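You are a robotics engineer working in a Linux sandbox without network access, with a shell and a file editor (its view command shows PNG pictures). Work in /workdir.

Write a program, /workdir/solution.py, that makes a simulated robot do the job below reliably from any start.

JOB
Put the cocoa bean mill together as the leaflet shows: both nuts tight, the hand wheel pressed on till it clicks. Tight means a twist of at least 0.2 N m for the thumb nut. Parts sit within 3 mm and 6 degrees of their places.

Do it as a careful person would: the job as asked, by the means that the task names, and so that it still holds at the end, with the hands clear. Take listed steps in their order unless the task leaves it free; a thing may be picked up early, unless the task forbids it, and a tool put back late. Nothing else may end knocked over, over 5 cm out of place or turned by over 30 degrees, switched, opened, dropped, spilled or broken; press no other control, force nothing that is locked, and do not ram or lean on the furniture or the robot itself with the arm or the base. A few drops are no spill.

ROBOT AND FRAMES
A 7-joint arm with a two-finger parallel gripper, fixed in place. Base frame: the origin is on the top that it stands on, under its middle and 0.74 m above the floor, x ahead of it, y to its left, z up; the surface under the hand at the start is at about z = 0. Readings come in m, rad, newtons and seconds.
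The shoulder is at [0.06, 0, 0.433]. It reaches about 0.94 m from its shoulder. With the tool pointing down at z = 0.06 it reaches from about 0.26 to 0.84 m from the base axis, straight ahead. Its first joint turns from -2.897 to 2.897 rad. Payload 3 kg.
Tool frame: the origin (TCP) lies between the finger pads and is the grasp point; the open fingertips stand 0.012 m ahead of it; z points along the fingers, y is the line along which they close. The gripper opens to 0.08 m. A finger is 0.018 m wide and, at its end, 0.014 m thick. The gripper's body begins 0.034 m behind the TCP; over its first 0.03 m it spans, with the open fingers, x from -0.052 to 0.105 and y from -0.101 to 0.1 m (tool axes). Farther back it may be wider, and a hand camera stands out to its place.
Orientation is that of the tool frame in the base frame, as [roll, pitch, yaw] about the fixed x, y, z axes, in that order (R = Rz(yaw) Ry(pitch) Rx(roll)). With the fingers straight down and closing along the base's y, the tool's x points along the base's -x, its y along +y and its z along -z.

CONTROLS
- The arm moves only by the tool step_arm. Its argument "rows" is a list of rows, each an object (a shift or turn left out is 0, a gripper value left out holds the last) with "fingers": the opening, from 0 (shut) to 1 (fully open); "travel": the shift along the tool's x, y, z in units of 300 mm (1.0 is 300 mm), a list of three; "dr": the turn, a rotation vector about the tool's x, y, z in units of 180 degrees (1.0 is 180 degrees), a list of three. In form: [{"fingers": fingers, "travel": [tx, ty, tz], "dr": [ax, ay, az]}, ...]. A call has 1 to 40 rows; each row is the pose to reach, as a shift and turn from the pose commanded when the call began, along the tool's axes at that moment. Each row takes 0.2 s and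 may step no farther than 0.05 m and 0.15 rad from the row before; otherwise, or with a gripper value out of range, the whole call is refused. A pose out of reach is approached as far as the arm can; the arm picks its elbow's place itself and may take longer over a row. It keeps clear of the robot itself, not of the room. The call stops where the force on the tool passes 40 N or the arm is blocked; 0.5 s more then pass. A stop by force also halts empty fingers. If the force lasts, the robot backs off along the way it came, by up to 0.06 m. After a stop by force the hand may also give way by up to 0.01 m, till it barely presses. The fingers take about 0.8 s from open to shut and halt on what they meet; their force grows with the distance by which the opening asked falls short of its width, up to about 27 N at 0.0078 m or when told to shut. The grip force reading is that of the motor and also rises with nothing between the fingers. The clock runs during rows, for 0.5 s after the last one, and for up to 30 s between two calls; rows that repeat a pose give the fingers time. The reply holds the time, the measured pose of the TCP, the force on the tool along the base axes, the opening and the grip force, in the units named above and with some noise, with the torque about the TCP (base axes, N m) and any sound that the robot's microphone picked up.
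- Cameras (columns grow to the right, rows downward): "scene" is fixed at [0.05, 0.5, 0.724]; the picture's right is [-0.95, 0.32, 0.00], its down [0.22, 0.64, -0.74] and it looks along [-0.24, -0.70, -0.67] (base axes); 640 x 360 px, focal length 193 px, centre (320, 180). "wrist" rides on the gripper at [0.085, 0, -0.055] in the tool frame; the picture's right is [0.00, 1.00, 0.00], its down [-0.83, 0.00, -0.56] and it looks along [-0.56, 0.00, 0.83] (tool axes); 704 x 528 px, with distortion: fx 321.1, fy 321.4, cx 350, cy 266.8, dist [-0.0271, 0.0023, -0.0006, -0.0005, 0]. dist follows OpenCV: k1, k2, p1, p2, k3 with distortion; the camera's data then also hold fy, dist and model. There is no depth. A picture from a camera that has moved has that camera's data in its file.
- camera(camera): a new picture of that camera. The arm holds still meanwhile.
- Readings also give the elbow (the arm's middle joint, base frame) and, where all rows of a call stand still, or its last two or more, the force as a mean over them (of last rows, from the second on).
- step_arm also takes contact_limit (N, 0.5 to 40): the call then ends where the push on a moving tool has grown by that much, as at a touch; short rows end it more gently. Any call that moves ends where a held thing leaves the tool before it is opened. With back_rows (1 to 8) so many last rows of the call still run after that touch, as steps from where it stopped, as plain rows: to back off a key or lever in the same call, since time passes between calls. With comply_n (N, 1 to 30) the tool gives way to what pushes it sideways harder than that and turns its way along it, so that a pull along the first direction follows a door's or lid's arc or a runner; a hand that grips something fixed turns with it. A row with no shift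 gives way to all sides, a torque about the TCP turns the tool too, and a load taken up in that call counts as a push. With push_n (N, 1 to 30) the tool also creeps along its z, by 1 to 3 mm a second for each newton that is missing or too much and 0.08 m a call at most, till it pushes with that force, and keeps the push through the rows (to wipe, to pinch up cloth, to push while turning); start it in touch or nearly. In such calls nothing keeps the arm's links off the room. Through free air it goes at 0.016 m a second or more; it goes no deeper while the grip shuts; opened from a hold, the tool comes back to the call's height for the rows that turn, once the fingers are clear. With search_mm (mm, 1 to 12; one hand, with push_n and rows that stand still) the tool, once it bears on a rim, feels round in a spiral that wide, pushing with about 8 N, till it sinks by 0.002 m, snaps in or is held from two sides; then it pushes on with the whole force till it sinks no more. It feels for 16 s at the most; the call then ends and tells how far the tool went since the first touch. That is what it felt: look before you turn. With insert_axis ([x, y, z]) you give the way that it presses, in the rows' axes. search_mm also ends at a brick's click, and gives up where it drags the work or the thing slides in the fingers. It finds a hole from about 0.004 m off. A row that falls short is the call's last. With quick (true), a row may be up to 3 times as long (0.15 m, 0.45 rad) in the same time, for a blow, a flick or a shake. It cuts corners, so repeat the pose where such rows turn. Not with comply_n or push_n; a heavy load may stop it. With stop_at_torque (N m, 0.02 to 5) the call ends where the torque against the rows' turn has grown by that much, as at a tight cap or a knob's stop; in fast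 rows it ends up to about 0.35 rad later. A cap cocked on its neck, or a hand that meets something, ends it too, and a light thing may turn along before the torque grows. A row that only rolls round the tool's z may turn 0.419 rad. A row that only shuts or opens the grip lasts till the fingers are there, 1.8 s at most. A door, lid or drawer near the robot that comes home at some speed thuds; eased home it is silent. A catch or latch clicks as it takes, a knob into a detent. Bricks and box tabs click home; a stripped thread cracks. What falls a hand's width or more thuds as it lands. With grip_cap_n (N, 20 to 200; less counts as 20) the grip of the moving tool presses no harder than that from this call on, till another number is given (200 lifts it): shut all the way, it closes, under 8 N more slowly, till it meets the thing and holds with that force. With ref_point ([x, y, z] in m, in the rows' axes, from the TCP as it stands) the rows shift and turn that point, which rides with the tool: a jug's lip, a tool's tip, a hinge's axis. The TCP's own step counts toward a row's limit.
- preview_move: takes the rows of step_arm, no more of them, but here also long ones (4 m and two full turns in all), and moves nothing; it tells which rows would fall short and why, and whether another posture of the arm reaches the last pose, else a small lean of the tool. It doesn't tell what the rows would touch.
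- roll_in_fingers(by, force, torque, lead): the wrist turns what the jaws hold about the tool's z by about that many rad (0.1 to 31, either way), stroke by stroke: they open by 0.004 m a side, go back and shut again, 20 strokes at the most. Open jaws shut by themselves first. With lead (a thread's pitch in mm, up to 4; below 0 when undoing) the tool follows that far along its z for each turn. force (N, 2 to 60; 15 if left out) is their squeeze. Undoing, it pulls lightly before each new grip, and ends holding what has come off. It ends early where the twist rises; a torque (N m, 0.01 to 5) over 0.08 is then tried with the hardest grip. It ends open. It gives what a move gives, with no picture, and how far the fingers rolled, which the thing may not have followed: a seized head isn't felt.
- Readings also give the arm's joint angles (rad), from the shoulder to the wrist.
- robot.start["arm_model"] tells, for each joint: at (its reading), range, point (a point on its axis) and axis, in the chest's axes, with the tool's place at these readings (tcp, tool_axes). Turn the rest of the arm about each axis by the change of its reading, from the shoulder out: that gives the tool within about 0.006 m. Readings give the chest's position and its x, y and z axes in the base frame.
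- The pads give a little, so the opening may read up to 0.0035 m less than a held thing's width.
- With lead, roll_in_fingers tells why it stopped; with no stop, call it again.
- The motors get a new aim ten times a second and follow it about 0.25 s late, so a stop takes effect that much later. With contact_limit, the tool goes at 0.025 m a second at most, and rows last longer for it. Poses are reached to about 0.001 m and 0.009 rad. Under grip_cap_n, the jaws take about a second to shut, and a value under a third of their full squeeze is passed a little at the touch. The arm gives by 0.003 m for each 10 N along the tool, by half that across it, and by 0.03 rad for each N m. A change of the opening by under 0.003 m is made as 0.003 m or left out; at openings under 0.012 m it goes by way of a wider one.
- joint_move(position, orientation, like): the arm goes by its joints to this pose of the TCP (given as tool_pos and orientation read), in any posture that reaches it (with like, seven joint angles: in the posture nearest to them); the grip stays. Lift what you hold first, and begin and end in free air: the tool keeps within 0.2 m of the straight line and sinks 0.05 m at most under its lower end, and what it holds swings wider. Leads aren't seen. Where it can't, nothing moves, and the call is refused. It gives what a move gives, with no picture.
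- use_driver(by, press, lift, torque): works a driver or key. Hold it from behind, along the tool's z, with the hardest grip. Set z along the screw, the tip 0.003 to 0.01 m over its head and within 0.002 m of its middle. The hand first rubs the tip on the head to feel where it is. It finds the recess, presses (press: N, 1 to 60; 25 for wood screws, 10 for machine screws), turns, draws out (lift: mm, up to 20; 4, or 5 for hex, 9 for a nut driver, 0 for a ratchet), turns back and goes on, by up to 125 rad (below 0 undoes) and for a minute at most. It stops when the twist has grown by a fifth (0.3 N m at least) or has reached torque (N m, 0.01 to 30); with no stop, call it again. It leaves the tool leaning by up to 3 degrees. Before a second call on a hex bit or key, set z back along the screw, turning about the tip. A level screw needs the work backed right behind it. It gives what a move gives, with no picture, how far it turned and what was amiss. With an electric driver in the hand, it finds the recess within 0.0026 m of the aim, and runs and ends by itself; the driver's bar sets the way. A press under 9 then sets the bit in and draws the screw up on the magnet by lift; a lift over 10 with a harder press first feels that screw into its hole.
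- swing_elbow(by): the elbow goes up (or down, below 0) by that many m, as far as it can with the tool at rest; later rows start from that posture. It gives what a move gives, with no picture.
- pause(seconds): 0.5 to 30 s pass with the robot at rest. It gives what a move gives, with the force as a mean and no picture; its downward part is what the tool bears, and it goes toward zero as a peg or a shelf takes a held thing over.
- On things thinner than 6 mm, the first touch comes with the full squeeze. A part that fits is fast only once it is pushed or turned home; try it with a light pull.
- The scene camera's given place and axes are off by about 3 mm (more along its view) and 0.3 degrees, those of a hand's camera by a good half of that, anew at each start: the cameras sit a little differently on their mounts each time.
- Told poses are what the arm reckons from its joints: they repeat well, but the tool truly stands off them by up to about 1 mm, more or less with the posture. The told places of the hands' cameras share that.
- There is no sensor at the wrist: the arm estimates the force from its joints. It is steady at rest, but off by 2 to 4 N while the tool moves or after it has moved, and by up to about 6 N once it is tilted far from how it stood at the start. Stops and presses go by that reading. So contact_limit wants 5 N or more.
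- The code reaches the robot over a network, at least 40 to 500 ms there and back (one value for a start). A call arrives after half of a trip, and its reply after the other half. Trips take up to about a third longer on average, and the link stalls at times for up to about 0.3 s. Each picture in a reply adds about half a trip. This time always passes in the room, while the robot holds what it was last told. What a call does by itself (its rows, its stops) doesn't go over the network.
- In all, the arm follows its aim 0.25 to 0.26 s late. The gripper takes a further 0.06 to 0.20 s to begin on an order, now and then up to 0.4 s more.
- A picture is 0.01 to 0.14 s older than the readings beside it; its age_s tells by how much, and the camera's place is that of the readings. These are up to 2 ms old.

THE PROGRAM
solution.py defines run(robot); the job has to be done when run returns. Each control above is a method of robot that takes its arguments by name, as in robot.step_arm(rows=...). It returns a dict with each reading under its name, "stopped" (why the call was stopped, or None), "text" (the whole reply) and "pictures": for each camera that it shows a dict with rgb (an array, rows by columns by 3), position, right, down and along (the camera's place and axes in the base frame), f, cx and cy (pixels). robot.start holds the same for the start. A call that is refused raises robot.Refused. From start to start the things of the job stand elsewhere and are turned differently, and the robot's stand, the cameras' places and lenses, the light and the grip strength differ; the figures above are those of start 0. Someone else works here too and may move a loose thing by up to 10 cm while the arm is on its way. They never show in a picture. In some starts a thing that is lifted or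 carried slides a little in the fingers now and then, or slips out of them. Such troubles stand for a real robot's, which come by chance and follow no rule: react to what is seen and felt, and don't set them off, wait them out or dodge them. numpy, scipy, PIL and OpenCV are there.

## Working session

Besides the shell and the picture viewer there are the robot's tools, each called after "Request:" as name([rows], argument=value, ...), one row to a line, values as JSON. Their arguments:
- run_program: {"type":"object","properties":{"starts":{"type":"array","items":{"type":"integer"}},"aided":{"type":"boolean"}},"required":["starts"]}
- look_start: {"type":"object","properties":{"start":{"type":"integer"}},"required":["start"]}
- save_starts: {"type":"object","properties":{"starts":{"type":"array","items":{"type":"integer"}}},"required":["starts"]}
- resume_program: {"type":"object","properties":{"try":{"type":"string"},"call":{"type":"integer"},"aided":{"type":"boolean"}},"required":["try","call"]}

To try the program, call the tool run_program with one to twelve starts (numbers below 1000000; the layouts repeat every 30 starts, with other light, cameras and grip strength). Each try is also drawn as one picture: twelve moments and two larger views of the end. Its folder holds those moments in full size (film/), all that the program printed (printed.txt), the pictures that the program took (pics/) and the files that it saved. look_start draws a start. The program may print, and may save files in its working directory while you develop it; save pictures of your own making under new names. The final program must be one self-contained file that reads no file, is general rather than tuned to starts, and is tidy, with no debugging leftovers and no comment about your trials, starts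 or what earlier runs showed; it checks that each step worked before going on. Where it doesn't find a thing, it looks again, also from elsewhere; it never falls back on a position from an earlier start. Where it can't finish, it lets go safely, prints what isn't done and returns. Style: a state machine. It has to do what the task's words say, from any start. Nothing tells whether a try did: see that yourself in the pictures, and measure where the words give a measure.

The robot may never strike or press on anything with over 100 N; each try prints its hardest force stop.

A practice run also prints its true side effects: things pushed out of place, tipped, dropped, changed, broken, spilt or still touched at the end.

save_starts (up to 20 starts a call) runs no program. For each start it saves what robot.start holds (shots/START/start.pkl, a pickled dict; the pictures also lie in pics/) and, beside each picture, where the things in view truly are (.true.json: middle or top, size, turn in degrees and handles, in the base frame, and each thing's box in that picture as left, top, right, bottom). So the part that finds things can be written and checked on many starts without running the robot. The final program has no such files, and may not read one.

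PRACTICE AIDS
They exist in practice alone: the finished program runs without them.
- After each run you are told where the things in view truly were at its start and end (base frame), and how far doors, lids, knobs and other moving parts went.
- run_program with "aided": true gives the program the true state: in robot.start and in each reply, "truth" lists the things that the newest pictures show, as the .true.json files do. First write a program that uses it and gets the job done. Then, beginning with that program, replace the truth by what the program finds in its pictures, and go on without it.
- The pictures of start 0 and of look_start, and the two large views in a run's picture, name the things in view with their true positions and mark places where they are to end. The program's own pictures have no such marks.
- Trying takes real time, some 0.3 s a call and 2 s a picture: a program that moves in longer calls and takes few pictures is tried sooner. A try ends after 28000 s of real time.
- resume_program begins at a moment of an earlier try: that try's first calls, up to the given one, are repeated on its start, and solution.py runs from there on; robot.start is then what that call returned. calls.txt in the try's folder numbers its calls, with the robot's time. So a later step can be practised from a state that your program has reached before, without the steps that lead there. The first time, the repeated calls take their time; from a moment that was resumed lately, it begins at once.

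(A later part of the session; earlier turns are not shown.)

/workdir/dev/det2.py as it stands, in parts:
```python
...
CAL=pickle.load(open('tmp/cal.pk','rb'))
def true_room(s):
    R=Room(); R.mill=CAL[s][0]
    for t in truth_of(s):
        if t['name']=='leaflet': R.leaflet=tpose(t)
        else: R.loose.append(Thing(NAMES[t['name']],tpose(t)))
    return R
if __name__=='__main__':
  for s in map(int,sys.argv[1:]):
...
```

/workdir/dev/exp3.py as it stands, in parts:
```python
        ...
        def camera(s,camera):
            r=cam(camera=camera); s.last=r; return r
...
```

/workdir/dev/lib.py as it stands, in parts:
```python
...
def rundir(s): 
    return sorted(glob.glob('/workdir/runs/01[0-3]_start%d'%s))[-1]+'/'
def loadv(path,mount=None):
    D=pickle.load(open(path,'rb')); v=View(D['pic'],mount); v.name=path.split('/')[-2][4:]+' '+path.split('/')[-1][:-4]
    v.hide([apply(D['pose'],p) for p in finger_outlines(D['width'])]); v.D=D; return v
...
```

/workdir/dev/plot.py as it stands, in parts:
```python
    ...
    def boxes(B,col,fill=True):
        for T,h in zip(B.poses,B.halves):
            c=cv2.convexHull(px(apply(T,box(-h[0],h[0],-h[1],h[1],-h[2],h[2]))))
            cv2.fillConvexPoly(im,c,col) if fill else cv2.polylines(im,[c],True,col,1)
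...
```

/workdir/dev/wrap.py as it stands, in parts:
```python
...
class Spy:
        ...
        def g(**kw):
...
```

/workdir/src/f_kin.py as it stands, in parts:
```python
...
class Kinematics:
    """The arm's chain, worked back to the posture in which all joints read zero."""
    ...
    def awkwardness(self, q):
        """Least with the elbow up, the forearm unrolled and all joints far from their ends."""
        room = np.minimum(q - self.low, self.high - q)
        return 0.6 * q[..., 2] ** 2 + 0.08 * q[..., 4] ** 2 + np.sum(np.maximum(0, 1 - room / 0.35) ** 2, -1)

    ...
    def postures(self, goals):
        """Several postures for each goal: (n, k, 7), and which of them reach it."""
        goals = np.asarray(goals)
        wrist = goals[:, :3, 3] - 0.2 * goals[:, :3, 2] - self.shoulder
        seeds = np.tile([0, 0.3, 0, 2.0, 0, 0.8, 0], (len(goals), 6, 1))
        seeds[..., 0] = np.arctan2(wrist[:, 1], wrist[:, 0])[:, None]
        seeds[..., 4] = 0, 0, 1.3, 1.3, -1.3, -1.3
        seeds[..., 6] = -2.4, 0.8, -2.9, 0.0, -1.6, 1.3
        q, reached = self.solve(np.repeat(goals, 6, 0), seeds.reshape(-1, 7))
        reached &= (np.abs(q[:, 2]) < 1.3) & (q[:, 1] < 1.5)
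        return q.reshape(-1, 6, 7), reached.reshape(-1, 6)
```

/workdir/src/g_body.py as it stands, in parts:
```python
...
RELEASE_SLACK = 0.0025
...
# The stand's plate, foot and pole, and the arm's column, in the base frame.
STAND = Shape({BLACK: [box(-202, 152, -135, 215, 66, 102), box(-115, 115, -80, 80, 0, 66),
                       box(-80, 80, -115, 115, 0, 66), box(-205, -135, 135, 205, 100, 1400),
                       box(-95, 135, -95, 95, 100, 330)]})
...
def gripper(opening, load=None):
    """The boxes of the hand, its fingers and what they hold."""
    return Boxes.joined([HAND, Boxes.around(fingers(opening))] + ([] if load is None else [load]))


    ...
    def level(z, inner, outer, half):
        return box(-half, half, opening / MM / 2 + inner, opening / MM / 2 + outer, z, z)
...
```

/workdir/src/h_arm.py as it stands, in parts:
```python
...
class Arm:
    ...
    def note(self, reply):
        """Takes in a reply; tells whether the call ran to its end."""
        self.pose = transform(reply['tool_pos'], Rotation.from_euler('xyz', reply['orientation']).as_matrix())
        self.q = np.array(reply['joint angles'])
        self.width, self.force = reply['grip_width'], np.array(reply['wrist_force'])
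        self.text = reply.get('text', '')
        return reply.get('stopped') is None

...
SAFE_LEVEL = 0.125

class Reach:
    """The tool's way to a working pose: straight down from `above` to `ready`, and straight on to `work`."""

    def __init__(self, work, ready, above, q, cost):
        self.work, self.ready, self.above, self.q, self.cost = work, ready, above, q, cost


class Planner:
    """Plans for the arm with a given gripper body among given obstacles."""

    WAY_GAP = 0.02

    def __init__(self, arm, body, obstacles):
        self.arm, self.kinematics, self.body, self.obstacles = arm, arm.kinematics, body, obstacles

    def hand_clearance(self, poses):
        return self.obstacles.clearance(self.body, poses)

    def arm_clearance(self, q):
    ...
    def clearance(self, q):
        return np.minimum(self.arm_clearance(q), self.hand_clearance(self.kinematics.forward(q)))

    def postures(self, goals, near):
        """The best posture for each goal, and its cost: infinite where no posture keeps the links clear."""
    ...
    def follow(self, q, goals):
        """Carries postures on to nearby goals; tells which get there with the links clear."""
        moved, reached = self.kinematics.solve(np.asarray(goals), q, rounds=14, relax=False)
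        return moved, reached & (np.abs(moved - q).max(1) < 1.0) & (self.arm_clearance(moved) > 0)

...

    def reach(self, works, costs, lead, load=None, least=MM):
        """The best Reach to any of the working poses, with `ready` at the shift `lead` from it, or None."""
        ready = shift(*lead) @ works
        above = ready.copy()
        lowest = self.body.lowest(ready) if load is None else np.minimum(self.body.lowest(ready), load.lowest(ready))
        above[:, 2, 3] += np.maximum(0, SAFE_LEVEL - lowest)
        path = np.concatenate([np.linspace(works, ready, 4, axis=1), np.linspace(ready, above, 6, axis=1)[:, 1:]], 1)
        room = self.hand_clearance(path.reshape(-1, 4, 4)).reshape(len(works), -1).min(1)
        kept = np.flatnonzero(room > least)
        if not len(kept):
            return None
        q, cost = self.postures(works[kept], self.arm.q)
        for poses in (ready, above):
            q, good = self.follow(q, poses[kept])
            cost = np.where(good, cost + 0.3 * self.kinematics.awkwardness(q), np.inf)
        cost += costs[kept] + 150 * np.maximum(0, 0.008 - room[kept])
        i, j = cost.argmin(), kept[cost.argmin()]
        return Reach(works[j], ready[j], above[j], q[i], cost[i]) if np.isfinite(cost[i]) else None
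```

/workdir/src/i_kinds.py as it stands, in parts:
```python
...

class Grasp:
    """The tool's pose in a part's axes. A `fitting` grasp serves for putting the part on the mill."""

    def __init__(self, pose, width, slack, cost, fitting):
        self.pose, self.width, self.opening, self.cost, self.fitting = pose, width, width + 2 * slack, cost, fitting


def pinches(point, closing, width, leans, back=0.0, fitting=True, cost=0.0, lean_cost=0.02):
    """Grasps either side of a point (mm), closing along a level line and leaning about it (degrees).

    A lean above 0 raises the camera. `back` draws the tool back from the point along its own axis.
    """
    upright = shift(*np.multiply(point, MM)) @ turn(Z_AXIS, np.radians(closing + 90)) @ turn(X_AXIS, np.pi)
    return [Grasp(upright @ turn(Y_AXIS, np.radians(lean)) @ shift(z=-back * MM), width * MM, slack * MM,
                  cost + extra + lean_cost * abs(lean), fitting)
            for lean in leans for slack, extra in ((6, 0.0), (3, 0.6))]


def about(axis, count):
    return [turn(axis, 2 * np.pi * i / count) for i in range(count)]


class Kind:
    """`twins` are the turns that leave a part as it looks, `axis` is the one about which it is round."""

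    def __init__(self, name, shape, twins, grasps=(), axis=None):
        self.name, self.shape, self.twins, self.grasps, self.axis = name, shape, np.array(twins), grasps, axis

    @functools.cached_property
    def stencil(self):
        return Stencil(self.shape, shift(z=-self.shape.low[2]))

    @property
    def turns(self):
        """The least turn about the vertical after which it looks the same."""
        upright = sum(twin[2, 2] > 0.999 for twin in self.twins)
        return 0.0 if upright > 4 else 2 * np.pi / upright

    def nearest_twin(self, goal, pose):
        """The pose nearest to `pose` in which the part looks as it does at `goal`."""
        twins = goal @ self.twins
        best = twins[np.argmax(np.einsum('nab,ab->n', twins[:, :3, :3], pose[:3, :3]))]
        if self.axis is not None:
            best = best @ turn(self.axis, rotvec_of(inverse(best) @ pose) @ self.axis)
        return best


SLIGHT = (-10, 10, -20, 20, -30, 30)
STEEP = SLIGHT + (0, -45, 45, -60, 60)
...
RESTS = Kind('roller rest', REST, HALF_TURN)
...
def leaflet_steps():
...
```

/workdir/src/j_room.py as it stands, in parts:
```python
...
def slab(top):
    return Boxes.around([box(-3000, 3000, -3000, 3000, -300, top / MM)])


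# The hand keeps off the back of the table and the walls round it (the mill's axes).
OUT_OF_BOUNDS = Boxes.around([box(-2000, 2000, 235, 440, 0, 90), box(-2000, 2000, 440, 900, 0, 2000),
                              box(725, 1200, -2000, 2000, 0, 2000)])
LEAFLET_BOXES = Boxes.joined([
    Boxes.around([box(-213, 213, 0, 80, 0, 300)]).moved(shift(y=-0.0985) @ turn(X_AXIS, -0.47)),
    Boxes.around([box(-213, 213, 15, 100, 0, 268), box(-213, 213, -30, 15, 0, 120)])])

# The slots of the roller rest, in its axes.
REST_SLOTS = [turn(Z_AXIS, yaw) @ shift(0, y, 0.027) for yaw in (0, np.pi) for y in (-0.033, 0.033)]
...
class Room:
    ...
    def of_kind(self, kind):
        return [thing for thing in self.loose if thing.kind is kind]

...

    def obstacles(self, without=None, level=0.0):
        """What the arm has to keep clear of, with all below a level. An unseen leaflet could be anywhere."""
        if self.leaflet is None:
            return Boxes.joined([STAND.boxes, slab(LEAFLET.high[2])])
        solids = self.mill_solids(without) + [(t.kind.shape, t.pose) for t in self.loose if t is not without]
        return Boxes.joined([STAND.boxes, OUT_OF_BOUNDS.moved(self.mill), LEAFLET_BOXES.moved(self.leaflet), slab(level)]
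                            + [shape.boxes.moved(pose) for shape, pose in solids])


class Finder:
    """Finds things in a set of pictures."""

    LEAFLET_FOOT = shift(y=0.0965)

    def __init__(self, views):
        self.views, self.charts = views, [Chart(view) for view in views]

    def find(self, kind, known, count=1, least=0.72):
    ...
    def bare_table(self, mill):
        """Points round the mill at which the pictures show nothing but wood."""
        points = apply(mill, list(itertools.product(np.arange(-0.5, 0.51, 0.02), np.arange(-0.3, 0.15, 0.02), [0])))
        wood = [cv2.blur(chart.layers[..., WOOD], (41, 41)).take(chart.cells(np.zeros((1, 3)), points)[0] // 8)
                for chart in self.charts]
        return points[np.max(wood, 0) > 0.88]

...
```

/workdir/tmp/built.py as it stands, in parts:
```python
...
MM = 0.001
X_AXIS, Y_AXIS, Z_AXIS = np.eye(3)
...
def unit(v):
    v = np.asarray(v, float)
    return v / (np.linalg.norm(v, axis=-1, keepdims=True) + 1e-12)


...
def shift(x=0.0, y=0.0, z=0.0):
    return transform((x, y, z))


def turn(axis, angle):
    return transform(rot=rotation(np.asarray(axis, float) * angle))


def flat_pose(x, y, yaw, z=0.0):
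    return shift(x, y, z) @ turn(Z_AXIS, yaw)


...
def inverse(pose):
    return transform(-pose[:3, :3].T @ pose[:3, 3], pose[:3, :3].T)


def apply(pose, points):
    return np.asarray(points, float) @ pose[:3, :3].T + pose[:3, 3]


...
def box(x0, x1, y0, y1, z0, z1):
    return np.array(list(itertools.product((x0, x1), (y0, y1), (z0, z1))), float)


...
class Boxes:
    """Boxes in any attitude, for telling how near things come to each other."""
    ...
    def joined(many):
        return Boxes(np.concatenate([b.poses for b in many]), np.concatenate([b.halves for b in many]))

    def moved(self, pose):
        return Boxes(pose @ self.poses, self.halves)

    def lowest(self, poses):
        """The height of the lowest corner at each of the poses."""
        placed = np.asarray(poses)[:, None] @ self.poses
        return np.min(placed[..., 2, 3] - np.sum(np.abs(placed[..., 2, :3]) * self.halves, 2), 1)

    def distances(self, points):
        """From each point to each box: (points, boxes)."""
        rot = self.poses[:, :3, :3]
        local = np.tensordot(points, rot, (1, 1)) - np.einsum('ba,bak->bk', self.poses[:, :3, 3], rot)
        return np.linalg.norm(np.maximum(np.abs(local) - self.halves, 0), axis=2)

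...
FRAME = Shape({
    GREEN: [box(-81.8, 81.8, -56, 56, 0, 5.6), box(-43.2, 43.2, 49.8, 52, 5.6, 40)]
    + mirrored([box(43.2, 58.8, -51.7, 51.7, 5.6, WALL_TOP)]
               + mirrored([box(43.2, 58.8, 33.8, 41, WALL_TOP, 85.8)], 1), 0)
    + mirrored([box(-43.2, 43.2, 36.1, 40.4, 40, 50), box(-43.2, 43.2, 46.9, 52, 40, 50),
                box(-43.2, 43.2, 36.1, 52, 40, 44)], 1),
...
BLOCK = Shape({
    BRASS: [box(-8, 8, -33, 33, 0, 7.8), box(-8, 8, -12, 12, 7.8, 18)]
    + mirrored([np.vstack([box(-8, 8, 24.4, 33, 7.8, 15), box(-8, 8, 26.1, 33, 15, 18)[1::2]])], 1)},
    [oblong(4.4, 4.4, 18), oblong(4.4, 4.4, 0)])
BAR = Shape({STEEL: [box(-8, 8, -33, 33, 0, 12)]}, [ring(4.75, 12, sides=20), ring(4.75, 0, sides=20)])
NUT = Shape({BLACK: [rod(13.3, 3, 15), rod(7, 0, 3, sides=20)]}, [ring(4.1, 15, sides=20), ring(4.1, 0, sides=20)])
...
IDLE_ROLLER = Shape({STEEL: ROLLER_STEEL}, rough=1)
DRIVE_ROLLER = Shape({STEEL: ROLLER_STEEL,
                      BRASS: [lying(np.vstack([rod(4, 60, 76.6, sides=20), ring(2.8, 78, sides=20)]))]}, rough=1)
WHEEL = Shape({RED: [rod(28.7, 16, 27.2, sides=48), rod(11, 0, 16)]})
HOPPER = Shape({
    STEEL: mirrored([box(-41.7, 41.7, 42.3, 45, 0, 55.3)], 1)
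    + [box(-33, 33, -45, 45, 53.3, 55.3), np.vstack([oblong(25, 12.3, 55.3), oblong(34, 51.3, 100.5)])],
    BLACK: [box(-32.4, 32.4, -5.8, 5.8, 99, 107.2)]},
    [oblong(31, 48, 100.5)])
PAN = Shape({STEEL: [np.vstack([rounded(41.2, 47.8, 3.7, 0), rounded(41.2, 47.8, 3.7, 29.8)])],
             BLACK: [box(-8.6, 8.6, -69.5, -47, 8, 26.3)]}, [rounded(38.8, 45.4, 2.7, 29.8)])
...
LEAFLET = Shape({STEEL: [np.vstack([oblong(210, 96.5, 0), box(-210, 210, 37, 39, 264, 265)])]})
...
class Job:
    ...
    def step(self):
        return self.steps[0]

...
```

View /workdir/tmp/a.png

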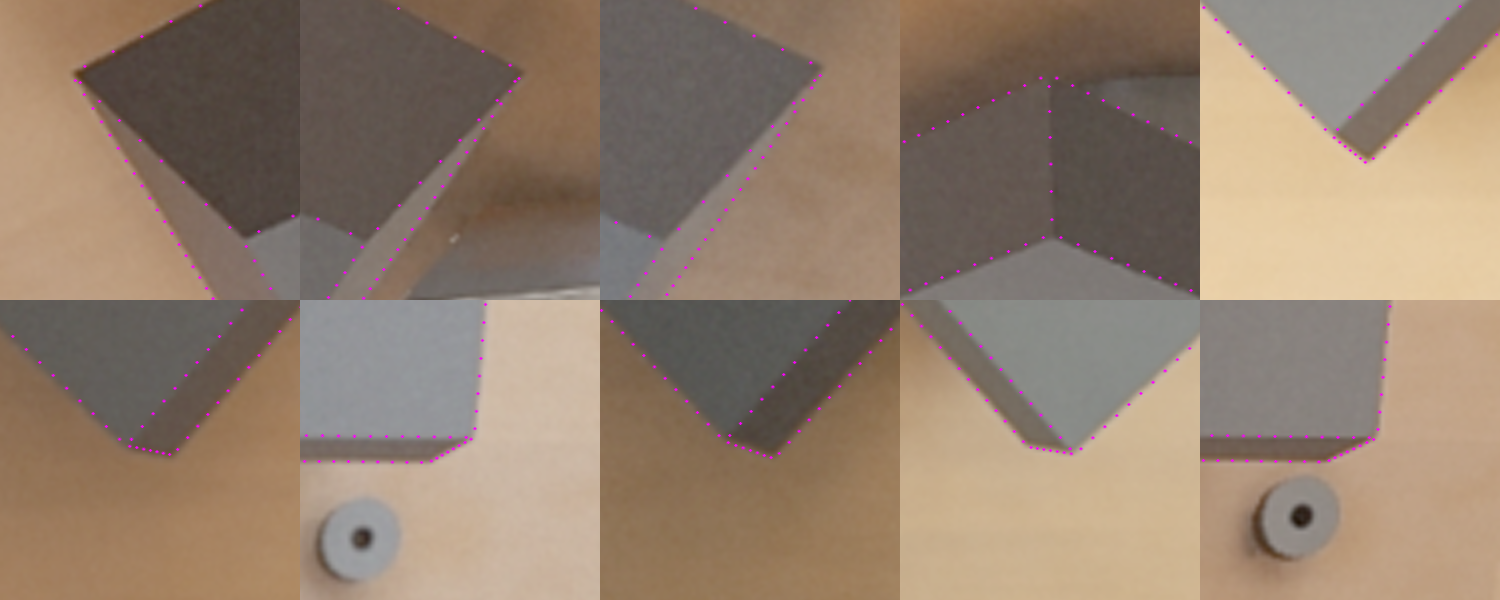

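```bash
cd /workdir && export OMP_NUM_THREADS=1 OPENBLAS_NUM_THREADS=1; python3 - <<'EOF'
p='src/g_body.py'; s=open(p).read()
s=s.replace("box(-202, 152, -135, 215, 66, 102)","box(-202, 148, -131, 216, 67, 101.5)")
open(p,'w').write(s)
p='src/f_kin.py'; s=open(p).read()
s=s.replace("reached &= (np.abs(q[:, 2]) < 1.3) & (q[:, 1] < 1.5)","reached &= np.abs(q[:, 2]) < 1.3")
s=s.replace("""        seeds[..., 4] = 0, 0, 1.3, 1.3, -1.3, -1.3
""","""        far = np.clip((np.linalg.norm(wrist, axis=1) - 0.55) / 0.2, 0, 1)[:, None]
        seeds[..., 1], seeds[..., 3] = 0.3 + 1.1 * far, 2.0 - 1.1 * far
        seeds[..., 4] = 0, 0, 1.3, 1.3, -1.3, -1.3
""")
open(p,'w').write(s)

p='src/h_arm.py'; s=open(p).read()
a=s.index("class Reach:"); b=s.index("class Planner")
s=s[:a]+'''class Reach:
    """The tool's way to a working pose: straight from `above` to `ready`, and straight on to `work`."""

    def __init__(self, index, work, ready, above, q, cost):
        self.index, self.work, self.ready, self.above, self.q, self.cost = index, work, ready, above, q, cost

    def move(self, change):
        self.work, self.ready, self.above = change @ self.work, change @ self.ready, change @ self.above


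class Load:
    """A part's boxes, its pose for each working pose, what it has to keep clear of, and by how much."""

    def __init__(self, boxes, poses, obstacles, least):
        self.boxes, self.poses, self.obstacles, self.least = boxes, poses, obstacles, least


'''+s[b:]
a=s.index("    def reach(")
s=s[:a]+'''    def reach(self, works, costs, lead, load, least):
        """The best Reach to any of the working poses, with `ready` at the shift `lead` from it, or None."""
        room = self.hand_clearance(works)
        order = np.argsort(np.where(room > least, costs + tightness(room), np.inf))[:np.sum(room > least)]
        for first in range(0, len(order), 60):
            batch = order[first:first + 60]
            q, cost = self.postures(works[batch], self.arm.q)
            q, good = self.follow(q, shift(*lead) @ works[batch])
            good &= np.isfinite(cost)
            for slant in (0, 0.8, -0.6) if good.any() else ():
                reach = self.retreat(works, batch[good], q[good], (cost + costs[batch])[good], lead, slant, load, least)
                if reach is not None:
                    return reach
        return None

    def retreat(self, works, chosen, q, costs, lead, slant, load, least):
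        """The best Reach to the chosen poses whose upper part slants away from the shoulder as given, or None."""
        works, parts = works[chosen], load.poses[chosen]
        height = np.maximum(0, SAFE_LEVEL - lead[2] - np.minimum(self.body.lowest(works), load.boxes.lowest(parts)))
        outward = unit((works[:, :3, 3] - self.kinematics.shoulder) * (1, 1, 0))
        moves = np.zeros((len(works), 10, 4, 4))
        moves[..., :3, 3] = (np.minimum(np.arange(10) / 3, 1)[:, None] * lead + np.maximum(np.arange(-3, 7) / 6, 0)[:, None]
                             * (height[:, None] * (Z_AXIS + slant * outward))[:, None])
        path = works[:, None] + moves
        room = self.hand_clearance(path.reshape(-1, 4, 4)).reshape(-1, 10).min(1)
        load_room = load.obstacles.clearance(load.boxes, (parts[:, None] + moves).reshape(-1, 4, 4)).reshape(-1, 10).min(1)
        q, good = self.follow(q, path[:, -1])
        good &= (room > least) & (load_room > load.least[chosen])
        costs = np.where(good, costs + 0.3 * self.kinematics.awkwardness(q) + tightness(room), np.inf)
        i = costs.argmin()
        return Reach(chosen[i], works[i], path[i, 3], path[i, -1], q[i], costs[i]) if good[i] else None


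def tightness(room):
    return 200 * np.maximum(0, 0.008 - room)


'''
open(p,'w').write(s)

p='src/i_kinds.py'; s=open(p).read()
a=s.index("class Grasp:"); b=s.index("def about(")
s=s[:a]+'''class Grasp:
    """`pose` is the tool's in the part's axes, and `held` the part's in the tool's axes once the fingers have shut."""

    def __init__(self, pose, held, width, opening, cost):
        self.pose, self.held, self.width, self.opening, self.cost = pose, held, width, opening, cost


def pinches(points, closing, width, leans, cost=0.0, skews=(0,), back=0.0, lean_cost=0.02):
    """Grasps either side of points (mm), closing along a level line and leaning about it (degrees).

    A lean above 0 raises the camera. `back` draws the tool back from the point along its own axis. Fingers that
    shut at a skew to the part turn it into line.
    """
    def pose(point, skew, lean):
        return (shift(*np.multiply(point, MM)) @ turn(Z_AXIS, np.radians(closing + skew + 90)) @ turn(X_AXIS, np.pi)
                @ turn(Y_AXIS, np.radians(lean)) @ shift(z=-back * MM))

    def across(skew):
        return width / np.cos(np.radians(skew)) + 18 * np.tan(np.radians(abs(skew)))

    return [Grasp(pose(point, skew, lean), inverse(pose(point, 0, lean)), width * MM, (across(skew) + 2 * slack) * MM,
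                  cost + extra + lean_cost * abs(lean) + 0.03 * abs(skew))
            for point, skew, lean in itertools.product(points, skews, leans) for slack, extra in ((6, 0.0), (3, 0.6))]


'''+s[b:]
s=s.replace('''    """`twins` are the turns that leave a part as it looks, `axis` is the one about which it is round."""

    def __init__(self, name, shape, twins, grasps=(), axis=None):
        self.name, self.shape, self.twins, self.grasps, self.axis = name, shape, np.array(twins), grasps, axis
''','''    """`twins` are the turns that leave a part as it looks, and `axis` is the one about which it is round.

    The `fitting` grasps serve for putting it on the mill, the `other` grasps only for moving it on the table.
    """

    def __init__(self, name, shape, twins, fitting=(), other=(), axis=None):
        self.name, self.shape, self.twins, self.axis = name, shape, np.array(twins), axis
        self.fitting, self.grasps = sorted(fitting, key=lambda grasp: grasp.cost), list(fitting) + list(other)
''')
a=s.index("SLIGHT ="); b=s.index("RESTS =")
s=s[:a]+'''def oblong_pinches(height):
    """The ways to take a bearing block or a clamp bar that lies badly."""
    skews = (0, -15, 15, -30, 30)
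    return (pinches([(0, 0, height)], 0, 16, ANY_LEAN, 0.0, skews) + pinches([(0, 0, 17.5)], 90, 66, ANY_LEAN)
            + pinches([(0, y, height) for y in (-25, 25)], 0, 16, ANY_LEAN, 0.8, skews))


SLIGHT = (-10, 10, -20, 20, 30)
ANY_LEAN = (-27, -22, -15, -8, 0, 10, 20, 28, 34, 40, 45)
HALF_TURN = about(Z_AXIS, 2)
ROLLS = about(X_AXIS, 72)

BLOCKS = Kind('bearing block', BLOCK, HALF_TURN, pinches([(0, 0, 18)], 0, 16, (0,) + SLIGHT), oblong_pinches(19))
BARS = Kind('clamp bar', BAR, HALF_TURN,
            pinches([(0, 0, 16)], 0, 16, (0,)) + pinches([(0, 0, 17.3)], 0, 16, SLIGHT, 0.3), oblong_pinches(17.5))
NUTS = Kind('thumb nut', NUT, about(Z_AXIS, 36), pinches([(0, 0, 16.5)], 0, 26.6, (0,)),
            pinches([(0, 0, 17.5)], 0, 26.6, ANY_LEAN) + pinches([(0, 0, 10)], 0, 26.6, ANY_LEAN, 0.5, back=11), Z_AXIS)
DRIVE = Kind('drive roller', DRIVE_ROLLER, ROLLS,
             [g for closing in (0, 180) for g in pinches([(0, 0, 0)], closing, 49.6, (0,), back=21.5)], axis=X_AXIS)
IDLE = Kind('idle roller', IDLE_ROLLER, [a @ b for a in ROLLS for b in HALF_TURN],
            pinches([(0, 0, 0)], 0, 49.6, (0,), back=21.5), axis=X_AXIS)
WHEELS = Kind('hand wheel', WHEEL, about(Z_AXIS, 24),
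              pinches([(0, 0, 22.5)], 0, 57.4, (0, -15, -25, 15, 30, 45), lean_cost=0.0),
              pinches([(0, 0, 22)], 0, 57.4, ANY_LEAN + (52,), 0.5, back=9), Z_AXIS)
HOPPERS = Kind('bean hopper', HOPPER, HALF_TURN, pinches([(0, 0, 105)], 90, 11.6, (0, -30, -45, 45) + SLIGHT),
               pinches([(0, 0, 105)], 90, 11.6, (55, 65, 75), 0.0, (0, -15, 15, -30, 30))
               + pinches([(x, 0, 104) for x in (-20, 20)], 90, 11.6, (-45, 0, 30, 45, 55, 65), 0.8, (0, -15, 15, -30, 30))
               + pinches([(0, y, 98) for y in (-30, 0, 30)], 0, 67, (-45, -20, 0, 20, 45, 55, 65), 1.0))
PANS = Kind('nib pan', PAN, [np.eye(4)], pinches([(0, -62.5, 19.5)], 180, 17.2, (0, -12, -24), lean_cost=0.0),
            [g for closing in (0, 180) for g in
             pinches([(0, -60, 19.5)], closing, 17.2, ANY_LEAN)
             + pinches([(x, y, 28) for x in (-40, 40) for y in (-25, 0, 25)], closing, 2.4, ANY_LEAN, 0.5)
             + pinches([(0, 46.6, 28), (-25, -46.6, 28), (25, -46.6, 28)], closing + 90, 2.4, ANY_LEAN, 0.5)])
'''+s[b:]
open(p,'w').write(s)

p='src/j_room.py'; s=open(p).read()
s=s.replace('''# The hand keeps off the back of the table and the walls round it (the mill's axes).
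OUT_OF_BOUNDS = Boxes.around([box(-2000, 2000, 235, 440, 0, 90), box(-2000, 2000, 440, 900, 0, 2000),''','''# The hand keeps off the table's far corner and the walls round it (the mill's axes).
OUT_OF_BOUNDS = Boxes.around([box(470, 725, 240, 440, 0, 120), box(-2000, 2000, 440, 900, 0, 2000),''')
s=s.replace('''# The slots of the roller rest''','''# The room that the hand needs to bring the wheel and the pan to the mill.
LANES = Boxes.around([box(60, 240, -70, 40, 0, 100), box(-40, 40, -200, -50, 0, 100)])

# The slots of the roller rest''')
a=s.index("    def obstacles("); b=s.index("class Finder")
s=s[:a]+'''    def obstacles(self, without=(), level=0.0, mill=True):
        """What the arm has to keep clear of, with all below a level. An unseen leaflet could be anywhere."""
        if self.leaflet is None:
            return Boxes.joined([STAND.boxes, slab(LEAFLET.high[2])])
        things = [thing for thing in self.loose + self.fitted * mill if thing not in without]
        return Boxes.joined([STAND.boxes, OUT_OF_BOUNDS.moved(self.mill), LEAFLET_BOXES.moved(self.leaflet), slab(level)]
                            + [FRAME.boxes.moved(self.mill)] * mill + [t.kind.shape.boxes.moved(t.pose) for t in things])


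'''+s[b:]
open(p,'w').write(s)
EOF
cat > src/k_plan.py <<'EOF'
# --------------------------------------------------------------------------
# Choosing how to take a part and where to bring it
# --------------------------------------------------------------------------

def leaning(poses):
    """How far tools lean from pointing straight down, in rad."""
    return np.arccos(np.clip(-poses[..., 2, 2], -1, 1))


class Choice:
    """A thing to take, with the grasp and the Reach for it. It goes to the mill, or to a better place on the table."""

    def __init__(self, thing, grasp, reach, to_mill=False):
        self.thing, self.grasp, self.reach, self.to_mill = thing, grasp, reach, to_mill


class Chooser:
    """Weighs the grasps of a part by how well the arm gets to them, on the table and at the mill."""

    HOVER = 0.03
    NO_TABLE = -1.0

    def __init__(self, arm, room):
        self.arm, self.room = arm, room

    def on_table(self, thing, grasps, pose=None, without=()):
        """The best Choice among grasps of a thing, where it lies or at another pose, or None."""
        kind, without = thing.kind, [thing, *without]
        twins = (thing.pose if pose is None else pose) @ kind.twins
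        obstacles, around = self.room.obstacles(without), self.room.obstacles(without, self.NO_TABLE)
        least = np.minimum(around.clearance(kind.shape.boxes, twins) - MM, 2 * MM)
        best = None
        for opening in sorted({grasp.opening for grasp in grasps}):
            group = [grasp for grasp in grasps if grasp.opening == opening]
            works = twins @ np.array([grasp.pose for grasp in group])[:, None]
            costs = np.array([grasp.cost for grasp in group])[:, None] + 1.2 * leaning(works)
            i, j = np.nonzero((leaning(works) < 1.35) & (costs < (np.inf if best is None else best.reach.cost)))
            if len(i):
                load = Load(kind.shape.boxes, works[i, j] @ np.array([grasp.held for grasp in group])[i], around, least[j])
                planner = Planner(self.arm, gripper(opening), obstacles)
                reach = planner.reach(works[i, j], costs[i, j], self.HOVER * Z_AXIS, load, 1.5 * MM)
                if reach is not None and (best is None or reach.cost < best.reach.cost):
                    best = Choice(thing, group[i[reach.index]], reach)
        return best

    def at_mill(self, step, thing, held, width, without=()):
        """The best Reach for fitting a part that sits at `held` in the tool's axes, or None."""
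        room, without = self.room, [thing, *without]
        way = room.mill[:3, :3] @ step.way
        parts = shift(*(step.short * way)) @ room.mill @ step.seat @ step.kind.twins
        parts = parts[leaning(parts @ inverse(held)) < 1.65]
        works = parts @ inverse(held)
        load = Load(step.kind.shape.boxes, parts, room.obstacles(without, self.NO_TABLE, False), np.full(len(parts), MM))
        planner = Planner(self.arm, gripper(width + 2 * RELEASE_SLACK), room.obstacles(without))
        return planner.reach(works, 0.6 * leaning(works), (step.entry - step.short + 0.012) * way, load, 0.3 * MM)

    def seat_is_free(self, step, thing, without=()):
        return any(self.at_mill(step, thing, g.held, g.width, without) is not None for g in step.kind.fitting)

    def direct(self, step):
        """The best Choice for taking a step's part straight to its seat, or None."""
        best, best_cost = None, np.inf
        for grasp, thing in itertools.product(step.kind.fitting, self.room.of_kind(step.kind)):
            choice = self.on_table(thing, [grasp]) if grasp.cost + 0.5 < best_cost else None
            if choice is not None and choice.reach.cost < best_cost:
                fitting = self.at_mill(step, thing, grasp.held, grasp.width)
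                if fitting is not None and choice.reach.cost + fitting.cost < best_cost:
                    best, best_cost = Choice(thing, grasp, choice.reach, True), choice.reach.cost + fitting.cost
        return best

    def detour(self, step):
        """The best Choice for taking a step's part to a better place, or None."""
        choices = [self.on_table(thing, step.kind.grasps) for thing in self.room.of_kind(step.kind)
                   if self.seat_is_free(step, thing)]
        return min(filter(None, choices), key=lambda choice: choice.reach.cost, default=None)

    def clearing(self, step):
        """A Choice for taking away a part that keeps the hand from a step's part or from its seat, or None."""
        for thing in self.room.of_kind(step.kind):
            def is_free(without):
                return self.seat_is_free(step, thing, without) and self.on_table(thing, step.kind.grasps, None, without)

            blocked = [t for t in self.room.loose if t is not thing and t.kind not in (RESTS, DRIVE, IDLE)]
            blocked.sort(key=lambda t: -t.kind.shape.high[2])
            if is_free(blocked):
                for other in reversed(list(blocked)):
                    if is_free([t for t in blocked if t is not other]):
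                        blocked.remove(other)
                for other in blocked:
                    choice = self.on_table(other, other.kind.grasps)
                    if choice is not None:
                        return choice
        return None

    def free_spots(self, thing, count=4):
        """Places on bare table, at an easy reach and well away from all else."""
        spots = self.room.bare
        around = self.room.obstacles([thing], self.NO_TABLE)
        room = Boxes.joined([around, LANES.moved(self.room.mill)]).distances(spots + 0.06 * Z_AXIS).min(1)
        cost = (25 * np.maximum(0, 0.14 - room) + 30 * (np.linalg.norm(spots, axis=1) - 0.52) ** 2
                + np.linalg.norm(spots - thing.pose[:3, 3], axis=1))
        cost[around.distances(spots).min(1) < thing.kind.stencil.radius + 0.015] = np.inf
        for _ in range(count):
            if np.isfinite(cost).any():
                spot = spots[cost.argmin()]
                cost[np.linalg.norm(spots - spot, axis=1) < 0.07] = np.inf
                yield spot

    def parking(self, thing, held, width):
        """The best Reach for setting down a held part where a fitting grasp gets at it, or None."""
        grasp = Grasp(inverse(held), held, width, width + 0.008, 0.0)
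        for spot in self.free_spots(thing):
            options = []
            for yaw in np.arange(0, max(thing.kind.turns, 0.1), np.pi / 6):
                pose = flat_pose(spot[0], spot[1], yaw) @ thing.kind.stencil.lie
                down, again = self.on_table(thing, [grasp], pose), self.on_table(thing, thing.kind.fitting[:1], pose)
                if down is not None and again is not None:
                    options.append((down.reach.cost + again.reach.cost, down.reach))
            if options:
                return min(options, key=lambda option: option[0])[1]
        return None


EOF
cat > dev/plan1.py <<'EOF'
from det2 import *
class FakeArm:
    def __init__(s,start):
        s.kinematics=Kinematics(start); s.q=np.array(start['joint angles'])
ST=pickle.load(open(glob.glob('/workdir/shots/*/start.pkl')[0],'rb'))
def full_room(s):
    R=true_room(s); f='tmp/bare%d.pk'%s
    if not os.path.exists(f): pickle.dump(Finder([loadv(f,CAL[s][1]) for f in sorted(glob.glob(rundir(s)+'s?.pkl'))]).bare_table(R.mill),open(f,'wb'))
    R.bare=pickle.load(open(f,'rb')); return R
def short(n): return n.replace('bearing ','').replace('clamp ','').replace('thumb ','').replace('left ','L').replace('right ','R').replace('hand ','').replace('bean ','').replace('nib ','')
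if __name__=='__main__':
  for s in map(int,sys.argv[1:]):
    R=full_room(s); arm=FakeArm(ST); C=Chooser(arm,R); out=[]; t0=time.time()
    for st in leaflet_steps():
        for tries in range(5):
            c=C.direct(st) or C.detour(st) or C.clearing(st)
            if c is None:
                th=R.of_kind(st.kind)[0]; out.append('%s:NONE(seat %d at %s r%.2f)'%(short(st.name),C.seat_is_free(st,th),np.round(apply(inverse(R.mill),th.pose[:3,3])[:2]*1000).astype(int),np.hypot(*th.pose[:2,3]))); break
            th=c.thing
            if c.to_mill: break
            p=C.parking(th,c.grasp.held,c.grasp.width)
            out.append(('' if th.kind is st.kind else short(st.name)+'<')+short(th.kind.name)+'*%.1f'%c.reach.cost+('NOPARK' if p is None else ''))
            if p is None: break
            th.pose=p.work@c.grasp.held
        else: out.append('LOOP'); th=R.of_kind(st.kind)[0]
        R.loose.remove(th); th.pose=R.mill@st.seat; R.fitted.append(th)
    print(s,'%.0fs'%(time.time()-t0),' '.join(out),flush=True)
EOF
(python3 dev/plan1.py $(seq 0 14) > tmp/d1.txt 2>&1 &  python3 dev/plan1.py $(seq 15 29) > tmp/d2.txt 2>&1; wait); cat tmp/d1.txt tmp/d2.txt
```

```text
0 7s block*1.1 bar*0.8 pan*0.6
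1 6s block*1.8 pan*0.6
2 5s Rbar:NONE(seat 1 at [-176  121] r0.25) pan*0.5
3 6s block*1.6 pan*0.5
4 6s block*0.9 block*1.1 Rnut:NONE(seat 1 at [ 156 -107] r0.27)
5 8s bar*0.9 nut*2.1 Rnut:NONE(seat 1 at [379 -91] r0.20) wheel<hopper*0.1
6 6s bar*0.6 nut*2.1
7 9s bar*0.6 Rnut<hopper*0.1 pan*0.7
8 6s hopper*2.0 pan*1.0
9 5s block*1.2 bar*1.2
10 8s bar*1.9 Rnut:NONE(seat 1 at [ 152 -110] r0.20) wheel<hopper*1.0 pan:NONE(seat 0 at [423  63] r0.36)
11 6s Rbar:NONE(seat 1 at [-261  186] r0.27) wheel*3.1 hopper*3.4
12 6s bar*2.0
13 5s Rnut:NONE(seat 1 at [ 139 -114] r0.28)
14 8s block*3.8 pan*0.8
15 8s block*3.1 bar*1.2 Rnut<wheel*0.4 nut*3.5
16 5s block*0.6 nut*2.2
17 5s nut*2.8
18 8s wheel<pan*0.2
19 10s block*1.3 block*1.4 bar*1.1 wheel<pan*0.2
20 7s bar*1.9 pan*1.8
21 6s block*1.2 block*1.3
22 7s block*2.5 hopper*2.0 pan*0.7
23 8s Rblock:NONE(seat 1 at [-286  203] r0.89) hopper*2.9
24 6s block*1.6 pan*0.6
25 6s block*2.7 bar*1.3 nut*1.4
26 6s block*0.7 bar*0.6 pan*1.7
27 6s block*3.6 pan*0.6
28 8s block*1.0 bar*4.3 nut*1.2 hopper*2.0 pan*0.7
29 9s wheel<pan*0.4 hopper*3.3
```

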